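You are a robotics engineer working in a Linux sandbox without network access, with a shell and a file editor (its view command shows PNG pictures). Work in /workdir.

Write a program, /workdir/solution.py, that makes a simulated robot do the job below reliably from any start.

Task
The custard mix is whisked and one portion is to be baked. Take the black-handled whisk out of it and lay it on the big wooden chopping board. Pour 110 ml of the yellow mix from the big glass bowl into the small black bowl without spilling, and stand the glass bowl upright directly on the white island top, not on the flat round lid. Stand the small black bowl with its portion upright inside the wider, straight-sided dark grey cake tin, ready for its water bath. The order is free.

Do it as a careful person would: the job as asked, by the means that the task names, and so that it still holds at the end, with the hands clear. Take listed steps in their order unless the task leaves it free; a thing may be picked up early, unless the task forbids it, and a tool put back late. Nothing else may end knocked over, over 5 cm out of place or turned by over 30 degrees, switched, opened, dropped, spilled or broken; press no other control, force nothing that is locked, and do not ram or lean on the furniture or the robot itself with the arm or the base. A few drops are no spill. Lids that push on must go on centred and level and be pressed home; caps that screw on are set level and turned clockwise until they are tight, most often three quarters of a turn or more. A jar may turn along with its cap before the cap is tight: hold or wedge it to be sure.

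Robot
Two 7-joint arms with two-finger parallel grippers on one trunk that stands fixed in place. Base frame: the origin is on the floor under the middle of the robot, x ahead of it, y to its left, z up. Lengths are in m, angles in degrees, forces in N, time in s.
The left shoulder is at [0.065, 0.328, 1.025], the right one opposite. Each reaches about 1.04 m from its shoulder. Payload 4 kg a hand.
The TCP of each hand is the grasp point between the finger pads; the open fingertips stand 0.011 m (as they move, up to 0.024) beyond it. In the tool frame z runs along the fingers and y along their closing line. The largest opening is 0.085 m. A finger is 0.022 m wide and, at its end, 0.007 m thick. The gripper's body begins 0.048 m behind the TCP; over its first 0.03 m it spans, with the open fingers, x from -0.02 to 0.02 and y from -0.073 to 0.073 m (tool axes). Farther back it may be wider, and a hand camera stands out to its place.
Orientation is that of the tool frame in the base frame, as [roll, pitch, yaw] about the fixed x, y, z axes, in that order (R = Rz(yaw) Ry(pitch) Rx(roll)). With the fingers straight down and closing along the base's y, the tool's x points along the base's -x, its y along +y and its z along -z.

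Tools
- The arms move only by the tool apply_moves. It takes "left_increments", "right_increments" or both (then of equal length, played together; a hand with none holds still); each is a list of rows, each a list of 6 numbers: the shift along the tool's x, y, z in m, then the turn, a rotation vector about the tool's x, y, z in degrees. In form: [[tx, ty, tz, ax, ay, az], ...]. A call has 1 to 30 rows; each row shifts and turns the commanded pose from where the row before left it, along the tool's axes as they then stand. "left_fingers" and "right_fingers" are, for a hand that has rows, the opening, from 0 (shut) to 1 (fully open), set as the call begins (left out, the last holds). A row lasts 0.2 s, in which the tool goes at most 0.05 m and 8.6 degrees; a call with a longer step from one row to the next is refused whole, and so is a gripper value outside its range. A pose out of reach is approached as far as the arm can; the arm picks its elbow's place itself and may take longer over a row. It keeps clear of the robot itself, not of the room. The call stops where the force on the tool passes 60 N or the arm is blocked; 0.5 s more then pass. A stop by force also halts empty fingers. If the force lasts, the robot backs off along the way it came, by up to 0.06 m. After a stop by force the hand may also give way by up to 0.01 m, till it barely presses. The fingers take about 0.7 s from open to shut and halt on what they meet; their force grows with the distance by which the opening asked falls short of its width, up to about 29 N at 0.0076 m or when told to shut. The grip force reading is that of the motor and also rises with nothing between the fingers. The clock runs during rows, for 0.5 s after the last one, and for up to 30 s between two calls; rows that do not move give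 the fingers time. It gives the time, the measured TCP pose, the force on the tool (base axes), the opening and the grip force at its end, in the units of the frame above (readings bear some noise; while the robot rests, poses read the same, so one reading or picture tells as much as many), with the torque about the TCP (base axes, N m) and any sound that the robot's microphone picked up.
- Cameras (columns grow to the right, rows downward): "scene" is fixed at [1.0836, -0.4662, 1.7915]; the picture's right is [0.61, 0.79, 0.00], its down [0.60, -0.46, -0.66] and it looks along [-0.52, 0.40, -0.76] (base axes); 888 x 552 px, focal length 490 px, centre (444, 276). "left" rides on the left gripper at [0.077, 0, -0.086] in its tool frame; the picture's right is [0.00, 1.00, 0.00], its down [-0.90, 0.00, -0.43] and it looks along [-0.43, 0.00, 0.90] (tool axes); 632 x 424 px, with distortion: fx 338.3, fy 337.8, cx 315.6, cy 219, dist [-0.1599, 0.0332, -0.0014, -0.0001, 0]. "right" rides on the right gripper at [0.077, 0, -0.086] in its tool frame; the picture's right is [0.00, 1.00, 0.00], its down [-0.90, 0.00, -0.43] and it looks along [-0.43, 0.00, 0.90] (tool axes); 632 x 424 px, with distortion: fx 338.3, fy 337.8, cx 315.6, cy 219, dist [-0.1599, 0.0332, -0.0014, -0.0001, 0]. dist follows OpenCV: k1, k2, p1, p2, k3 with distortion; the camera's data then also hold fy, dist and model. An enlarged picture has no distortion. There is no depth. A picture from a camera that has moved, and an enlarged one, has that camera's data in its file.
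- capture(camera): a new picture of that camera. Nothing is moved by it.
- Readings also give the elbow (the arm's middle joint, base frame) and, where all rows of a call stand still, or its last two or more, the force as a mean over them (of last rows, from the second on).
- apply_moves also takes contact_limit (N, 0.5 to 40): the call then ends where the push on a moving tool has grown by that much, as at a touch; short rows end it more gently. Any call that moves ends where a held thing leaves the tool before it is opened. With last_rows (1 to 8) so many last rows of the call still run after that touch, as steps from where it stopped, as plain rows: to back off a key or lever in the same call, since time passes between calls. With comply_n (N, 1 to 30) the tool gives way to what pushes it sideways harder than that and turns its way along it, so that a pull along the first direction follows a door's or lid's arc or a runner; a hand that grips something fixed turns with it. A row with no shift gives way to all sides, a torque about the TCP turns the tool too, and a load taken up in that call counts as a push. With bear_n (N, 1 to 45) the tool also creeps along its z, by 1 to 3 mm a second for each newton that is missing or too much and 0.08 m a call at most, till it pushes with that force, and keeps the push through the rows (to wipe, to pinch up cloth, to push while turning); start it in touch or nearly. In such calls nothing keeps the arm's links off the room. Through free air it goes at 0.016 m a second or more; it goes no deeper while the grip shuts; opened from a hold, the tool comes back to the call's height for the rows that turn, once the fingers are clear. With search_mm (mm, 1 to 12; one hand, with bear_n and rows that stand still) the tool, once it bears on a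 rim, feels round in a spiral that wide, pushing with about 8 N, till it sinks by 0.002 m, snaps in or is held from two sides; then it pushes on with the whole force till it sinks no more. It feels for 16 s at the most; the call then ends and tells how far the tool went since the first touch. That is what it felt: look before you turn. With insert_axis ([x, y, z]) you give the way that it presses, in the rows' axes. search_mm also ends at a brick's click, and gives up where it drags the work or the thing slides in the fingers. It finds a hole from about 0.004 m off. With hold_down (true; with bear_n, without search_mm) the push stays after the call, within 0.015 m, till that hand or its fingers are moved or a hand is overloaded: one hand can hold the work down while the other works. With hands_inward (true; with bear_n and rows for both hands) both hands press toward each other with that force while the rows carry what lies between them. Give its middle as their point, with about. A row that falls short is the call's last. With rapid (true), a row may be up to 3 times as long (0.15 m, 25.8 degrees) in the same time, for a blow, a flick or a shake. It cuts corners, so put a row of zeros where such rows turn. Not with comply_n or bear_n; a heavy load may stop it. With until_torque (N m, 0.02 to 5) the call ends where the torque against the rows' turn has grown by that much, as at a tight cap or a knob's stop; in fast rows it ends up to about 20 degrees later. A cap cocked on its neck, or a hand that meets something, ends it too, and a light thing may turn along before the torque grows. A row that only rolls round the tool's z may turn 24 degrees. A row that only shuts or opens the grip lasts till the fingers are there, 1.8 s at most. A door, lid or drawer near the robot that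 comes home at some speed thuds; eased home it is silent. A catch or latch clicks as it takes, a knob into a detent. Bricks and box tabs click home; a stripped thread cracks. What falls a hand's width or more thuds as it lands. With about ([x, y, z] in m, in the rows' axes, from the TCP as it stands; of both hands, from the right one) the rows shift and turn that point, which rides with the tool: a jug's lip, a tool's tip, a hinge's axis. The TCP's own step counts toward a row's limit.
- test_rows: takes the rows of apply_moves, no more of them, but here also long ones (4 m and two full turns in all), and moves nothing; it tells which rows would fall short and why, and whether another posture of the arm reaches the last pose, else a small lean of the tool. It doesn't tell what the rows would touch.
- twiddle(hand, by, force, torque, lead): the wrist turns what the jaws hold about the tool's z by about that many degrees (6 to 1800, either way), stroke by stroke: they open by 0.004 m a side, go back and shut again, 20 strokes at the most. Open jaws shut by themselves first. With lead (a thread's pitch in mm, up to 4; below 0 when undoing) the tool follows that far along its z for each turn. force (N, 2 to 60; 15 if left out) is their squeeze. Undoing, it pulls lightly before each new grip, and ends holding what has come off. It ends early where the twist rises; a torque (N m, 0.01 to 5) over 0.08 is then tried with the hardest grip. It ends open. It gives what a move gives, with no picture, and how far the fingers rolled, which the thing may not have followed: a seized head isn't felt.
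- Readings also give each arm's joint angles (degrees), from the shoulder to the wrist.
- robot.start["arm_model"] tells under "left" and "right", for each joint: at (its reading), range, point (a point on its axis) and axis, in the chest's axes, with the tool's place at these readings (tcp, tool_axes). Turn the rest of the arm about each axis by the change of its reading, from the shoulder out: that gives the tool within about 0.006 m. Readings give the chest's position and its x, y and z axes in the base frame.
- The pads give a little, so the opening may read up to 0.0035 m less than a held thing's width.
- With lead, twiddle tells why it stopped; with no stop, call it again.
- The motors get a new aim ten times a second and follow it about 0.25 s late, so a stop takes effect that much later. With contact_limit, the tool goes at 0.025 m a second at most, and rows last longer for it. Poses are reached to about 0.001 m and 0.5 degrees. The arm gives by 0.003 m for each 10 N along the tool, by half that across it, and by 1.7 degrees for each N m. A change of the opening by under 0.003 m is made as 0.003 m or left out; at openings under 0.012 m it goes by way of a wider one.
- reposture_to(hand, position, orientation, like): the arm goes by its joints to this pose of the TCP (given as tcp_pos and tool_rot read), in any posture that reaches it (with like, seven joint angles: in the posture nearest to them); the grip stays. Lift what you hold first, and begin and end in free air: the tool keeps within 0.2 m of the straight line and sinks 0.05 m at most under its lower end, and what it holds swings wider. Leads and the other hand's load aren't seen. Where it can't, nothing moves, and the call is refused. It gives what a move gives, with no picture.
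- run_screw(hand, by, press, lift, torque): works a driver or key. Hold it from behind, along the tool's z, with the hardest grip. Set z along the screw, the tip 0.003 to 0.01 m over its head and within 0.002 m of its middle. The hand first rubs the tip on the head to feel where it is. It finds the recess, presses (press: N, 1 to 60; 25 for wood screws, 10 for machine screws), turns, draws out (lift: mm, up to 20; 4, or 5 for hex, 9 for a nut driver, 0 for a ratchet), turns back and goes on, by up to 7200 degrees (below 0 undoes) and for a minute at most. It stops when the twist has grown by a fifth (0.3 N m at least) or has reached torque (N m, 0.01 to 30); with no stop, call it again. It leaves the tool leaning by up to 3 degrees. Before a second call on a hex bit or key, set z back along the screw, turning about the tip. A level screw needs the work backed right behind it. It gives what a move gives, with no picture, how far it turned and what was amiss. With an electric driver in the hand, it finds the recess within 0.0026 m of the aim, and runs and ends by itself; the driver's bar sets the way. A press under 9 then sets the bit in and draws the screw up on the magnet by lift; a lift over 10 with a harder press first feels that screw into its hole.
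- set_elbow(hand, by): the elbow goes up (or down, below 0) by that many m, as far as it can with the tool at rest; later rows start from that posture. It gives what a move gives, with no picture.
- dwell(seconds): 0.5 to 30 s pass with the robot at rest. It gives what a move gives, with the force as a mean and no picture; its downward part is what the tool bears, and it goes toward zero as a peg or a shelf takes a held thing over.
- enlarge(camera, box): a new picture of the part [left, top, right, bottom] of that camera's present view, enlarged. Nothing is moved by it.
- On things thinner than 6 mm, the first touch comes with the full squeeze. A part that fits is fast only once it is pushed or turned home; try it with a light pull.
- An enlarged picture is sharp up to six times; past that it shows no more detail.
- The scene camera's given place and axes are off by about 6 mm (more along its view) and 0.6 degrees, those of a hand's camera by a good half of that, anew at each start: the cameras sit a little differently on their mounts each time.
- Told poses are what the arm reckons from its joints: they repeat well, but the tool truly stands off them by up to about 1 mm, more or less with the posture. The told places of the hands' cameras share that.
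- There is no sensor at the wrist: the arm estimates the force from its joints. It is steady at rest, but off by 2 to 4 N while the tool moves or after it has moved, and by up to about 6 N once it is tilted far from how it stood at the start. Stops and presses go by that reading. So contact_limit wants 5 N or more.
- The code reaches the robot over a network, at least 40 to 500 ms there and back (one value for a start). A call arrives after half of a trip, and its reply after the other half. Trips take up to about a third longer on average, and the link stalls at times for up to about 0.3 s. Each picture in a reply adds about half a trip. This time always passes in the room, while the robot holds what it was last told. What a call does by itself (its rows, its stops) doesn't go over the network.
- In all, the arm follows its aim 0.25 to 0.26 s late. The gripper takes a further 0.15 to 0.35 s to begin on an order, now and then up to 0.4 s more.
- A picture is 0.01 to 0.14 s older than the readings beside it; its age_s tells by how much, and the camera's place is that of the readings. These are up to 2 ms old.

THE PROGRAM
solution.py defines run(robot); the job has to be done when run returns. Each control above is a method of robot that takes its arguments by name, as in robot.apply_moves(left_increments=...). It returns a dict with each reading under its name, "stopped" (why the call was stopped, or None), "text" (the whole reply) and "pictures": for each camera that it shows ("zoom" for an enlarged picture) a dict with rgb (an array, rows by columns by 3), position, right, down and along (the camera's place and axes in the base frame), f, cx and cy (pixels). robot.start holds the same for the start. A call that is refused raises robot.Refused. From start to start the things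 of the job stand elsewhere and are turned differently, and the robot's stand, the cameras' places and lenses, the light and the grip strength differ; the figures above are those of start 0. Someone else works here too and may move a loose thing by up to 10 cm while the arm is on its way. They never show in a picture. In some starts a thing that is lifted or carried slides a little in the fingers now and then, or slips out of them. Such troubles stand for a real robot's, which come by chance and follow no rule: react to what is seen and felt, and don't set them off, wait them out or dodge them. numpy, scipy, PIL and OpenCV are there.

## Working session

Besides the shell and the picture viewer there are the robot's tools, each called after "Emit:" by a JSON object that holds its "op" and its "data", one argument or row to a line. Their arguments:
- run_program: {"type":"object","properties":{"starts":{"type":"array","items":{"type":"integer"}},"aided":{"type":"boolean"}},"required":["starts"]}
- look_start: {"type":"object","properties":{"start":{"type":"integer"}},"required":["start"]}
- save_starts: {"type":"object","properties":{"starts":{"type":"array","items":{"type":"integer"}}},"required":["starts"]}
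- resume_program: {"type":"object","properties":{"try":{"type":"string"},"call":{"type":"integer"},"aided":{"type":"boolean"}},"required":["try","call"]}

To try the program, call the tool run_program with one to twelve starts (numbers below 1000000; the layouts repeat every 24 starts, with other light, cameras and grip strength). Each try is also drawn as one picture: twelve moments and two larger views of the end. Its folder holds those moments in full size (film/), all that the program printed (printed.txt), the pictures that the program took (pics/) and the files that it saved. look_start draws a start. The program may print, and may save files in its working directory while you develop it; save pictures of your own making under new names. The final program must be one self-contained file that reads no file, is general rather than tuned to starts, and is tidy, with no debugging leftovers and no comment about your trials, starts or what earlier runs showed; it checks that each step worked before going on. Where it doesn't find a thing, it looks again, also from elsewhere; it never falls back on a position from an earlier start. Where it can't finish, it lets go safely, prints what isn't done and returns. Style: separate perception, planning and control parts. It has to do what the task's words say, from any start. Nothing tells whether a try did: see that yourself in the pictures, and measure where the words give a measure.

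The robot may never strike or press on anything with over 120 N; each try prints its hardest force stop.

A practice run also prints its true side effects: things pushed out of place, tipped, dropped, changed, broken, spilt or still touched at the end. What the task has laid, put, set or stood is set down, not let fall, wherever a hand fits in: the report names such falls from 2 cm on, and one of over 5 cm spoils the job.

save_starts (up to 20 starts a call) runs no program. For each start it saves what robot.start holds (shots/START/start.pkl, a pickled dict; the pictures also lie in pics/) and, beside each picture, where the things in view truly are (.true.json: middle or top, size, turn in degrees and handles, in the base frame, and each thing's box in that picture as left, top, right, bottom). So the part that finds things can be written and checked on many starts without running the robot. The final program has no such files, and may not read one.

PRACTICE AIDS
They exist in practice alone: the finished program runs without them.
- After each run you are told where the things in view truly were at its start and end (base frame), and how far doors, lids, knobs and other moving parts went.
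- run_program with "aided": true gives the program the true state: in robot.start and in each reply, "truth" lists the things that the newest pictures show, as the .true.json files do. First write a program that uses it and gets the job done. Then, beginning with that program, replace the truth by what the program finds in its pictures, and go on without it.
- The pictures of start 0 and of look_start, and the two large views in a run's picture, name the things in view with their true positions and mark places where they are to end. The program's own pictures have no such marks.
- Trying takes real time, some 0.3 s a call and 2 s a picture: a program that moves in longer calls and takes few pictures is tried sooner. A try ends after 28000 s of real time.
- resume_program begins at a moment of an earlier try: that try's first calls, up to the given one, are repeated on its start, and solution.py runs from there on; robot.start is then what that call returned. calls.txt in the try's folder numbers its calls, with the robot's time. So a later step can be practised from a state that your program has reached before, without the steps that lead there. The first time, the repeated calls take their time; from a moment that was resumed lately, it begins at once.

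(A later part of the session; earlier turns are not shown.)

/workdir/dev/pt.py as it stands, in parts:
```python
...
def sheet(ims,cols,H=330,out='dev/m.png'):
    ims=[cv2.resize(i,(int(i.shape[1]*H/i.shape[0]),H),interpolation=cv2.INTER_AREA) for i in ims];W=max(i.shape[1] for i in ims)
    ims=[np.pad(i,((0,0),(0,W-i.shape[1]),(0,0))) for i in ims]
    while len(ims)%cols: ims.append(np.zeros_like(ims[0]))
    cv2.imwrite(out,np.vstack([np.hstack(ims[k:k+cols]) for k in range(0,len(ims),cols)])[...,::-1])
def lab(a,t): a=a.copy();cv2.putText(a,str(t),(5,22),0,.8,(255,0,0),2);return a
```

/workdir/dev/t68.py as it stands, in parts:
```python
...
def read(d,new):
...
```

View /workdir/dev/m.png

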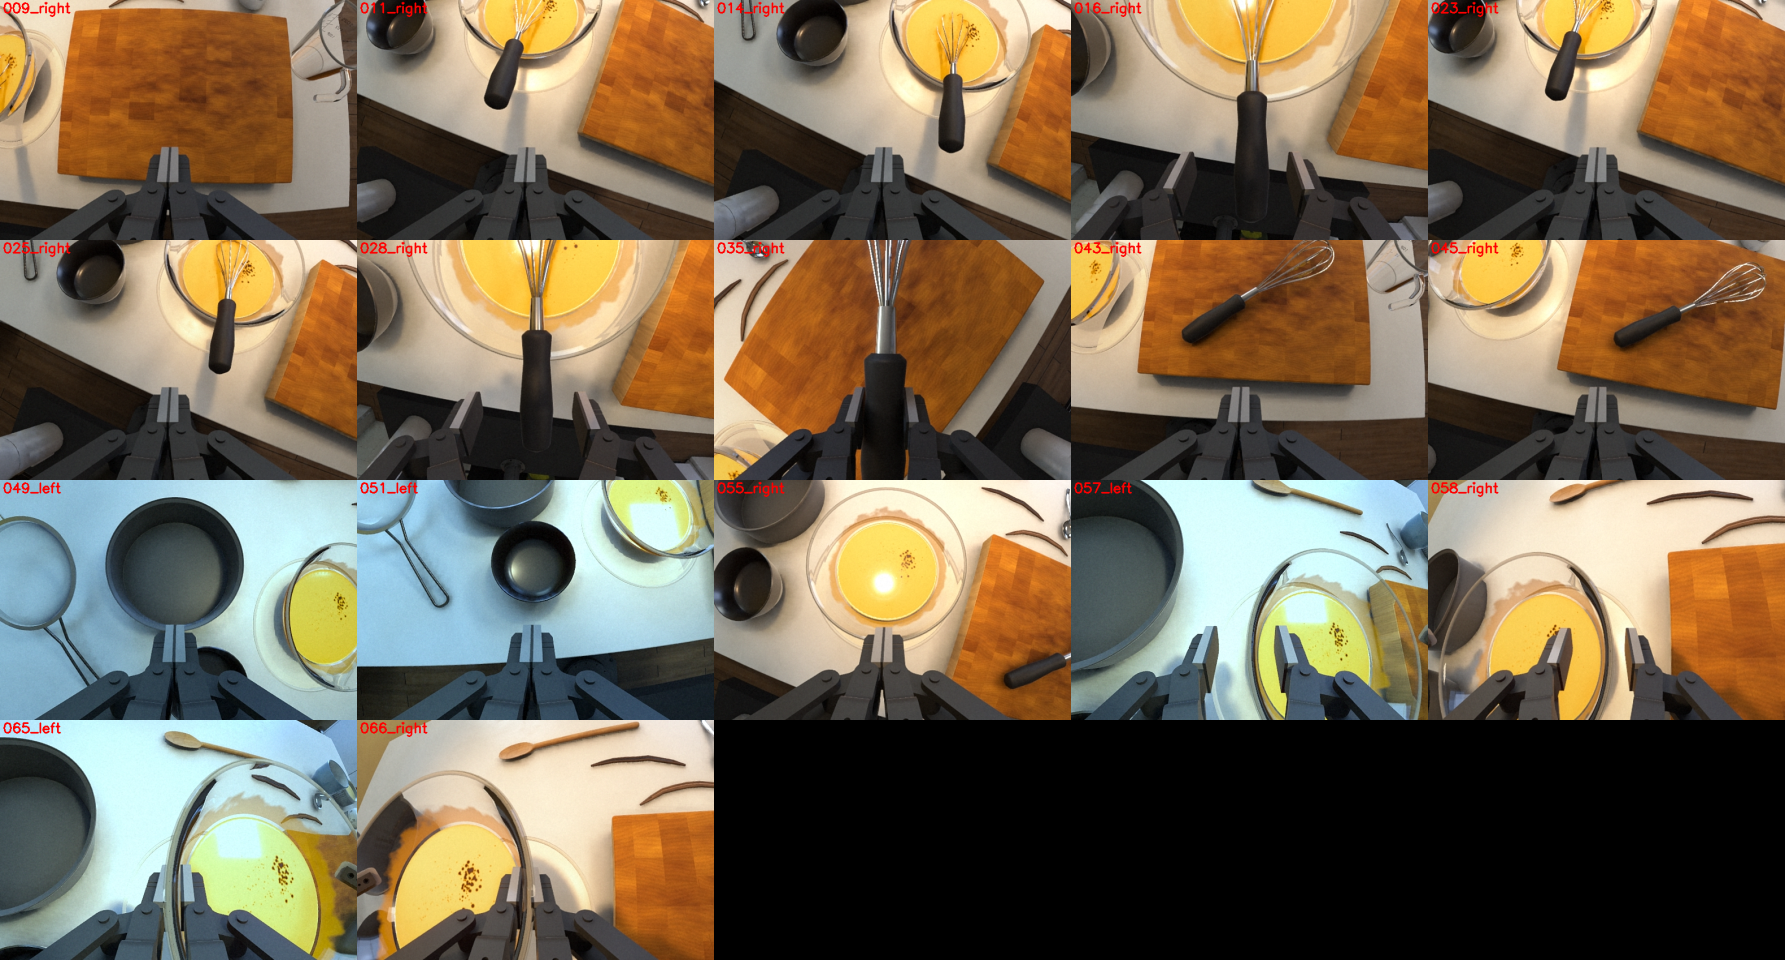

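```bash
cd /workdir && python3 - <<'EOF'
exec(open('/workdir/dev/pt.py').read())
sheet([lab(np.ascontiguousarray(cv2.imread(sorted(glob.glob(f'runs/019_start{s}/film/*'))[-1])[...,::-1]),s) for s in range(72,84)],4,H=300)
EOF
cmp solution.py runs/019_start72/solution.py && cmp solution.py runs/020_start23/solution.py && echo unchanged
```

```text
unchanged
```

View /workdir/dev/m.png

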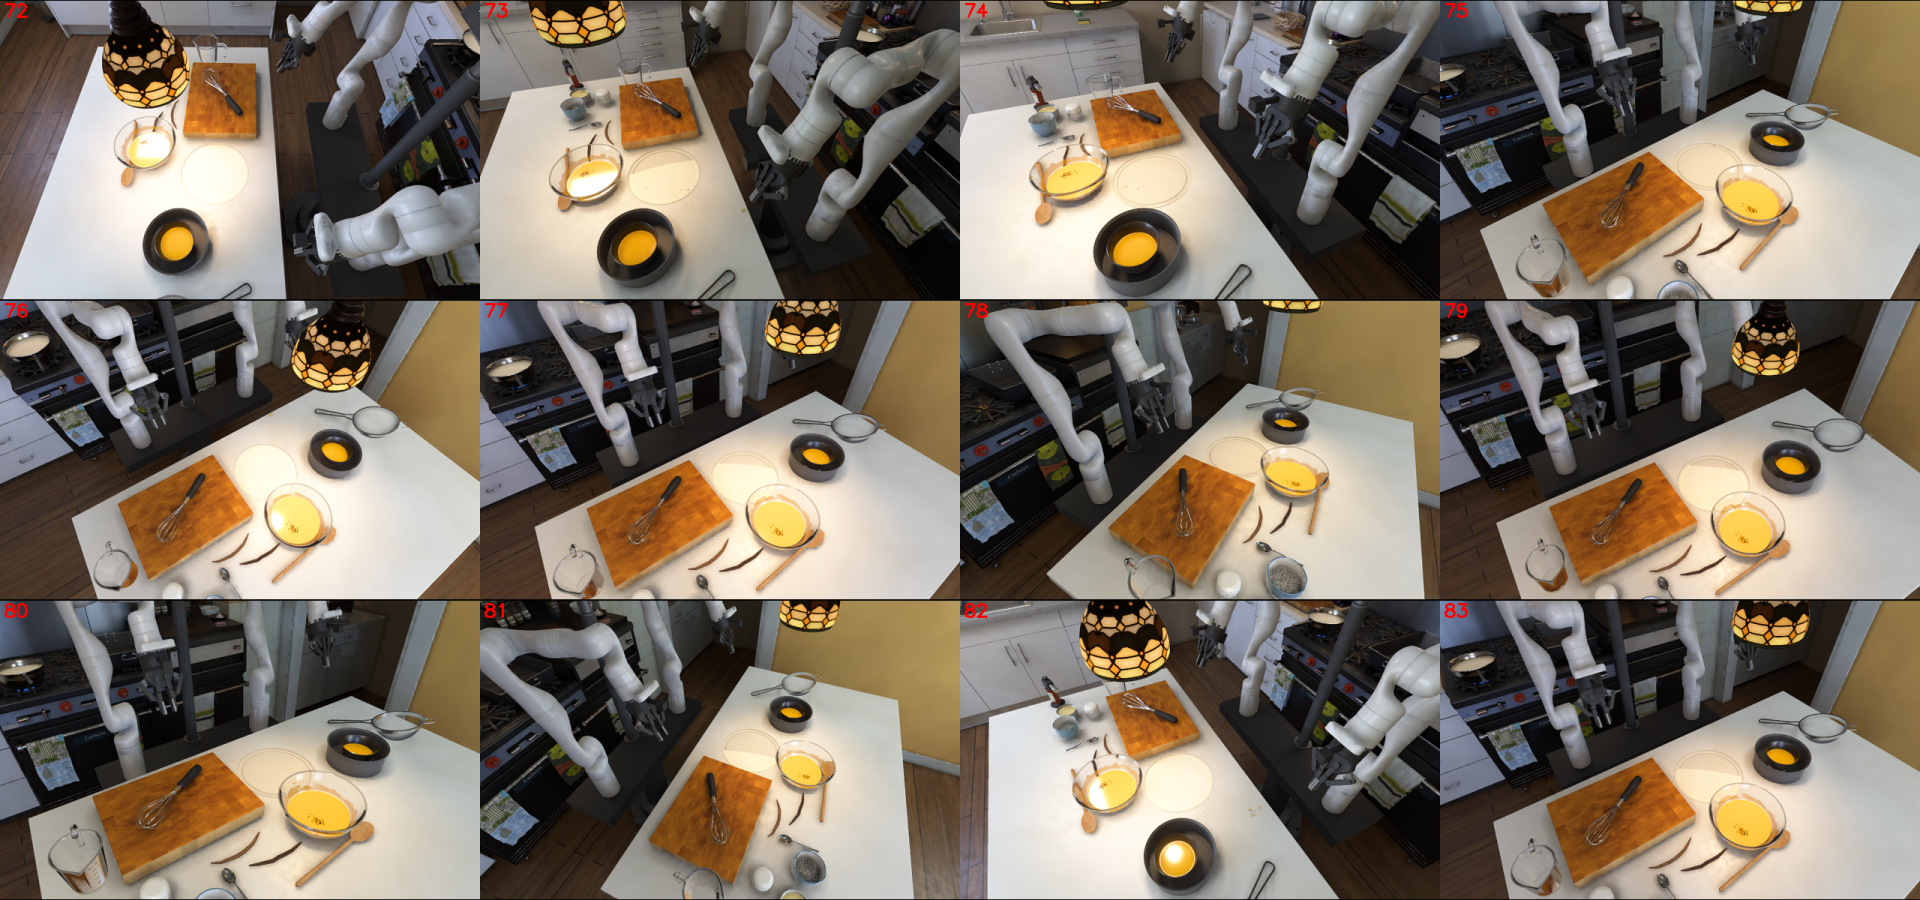

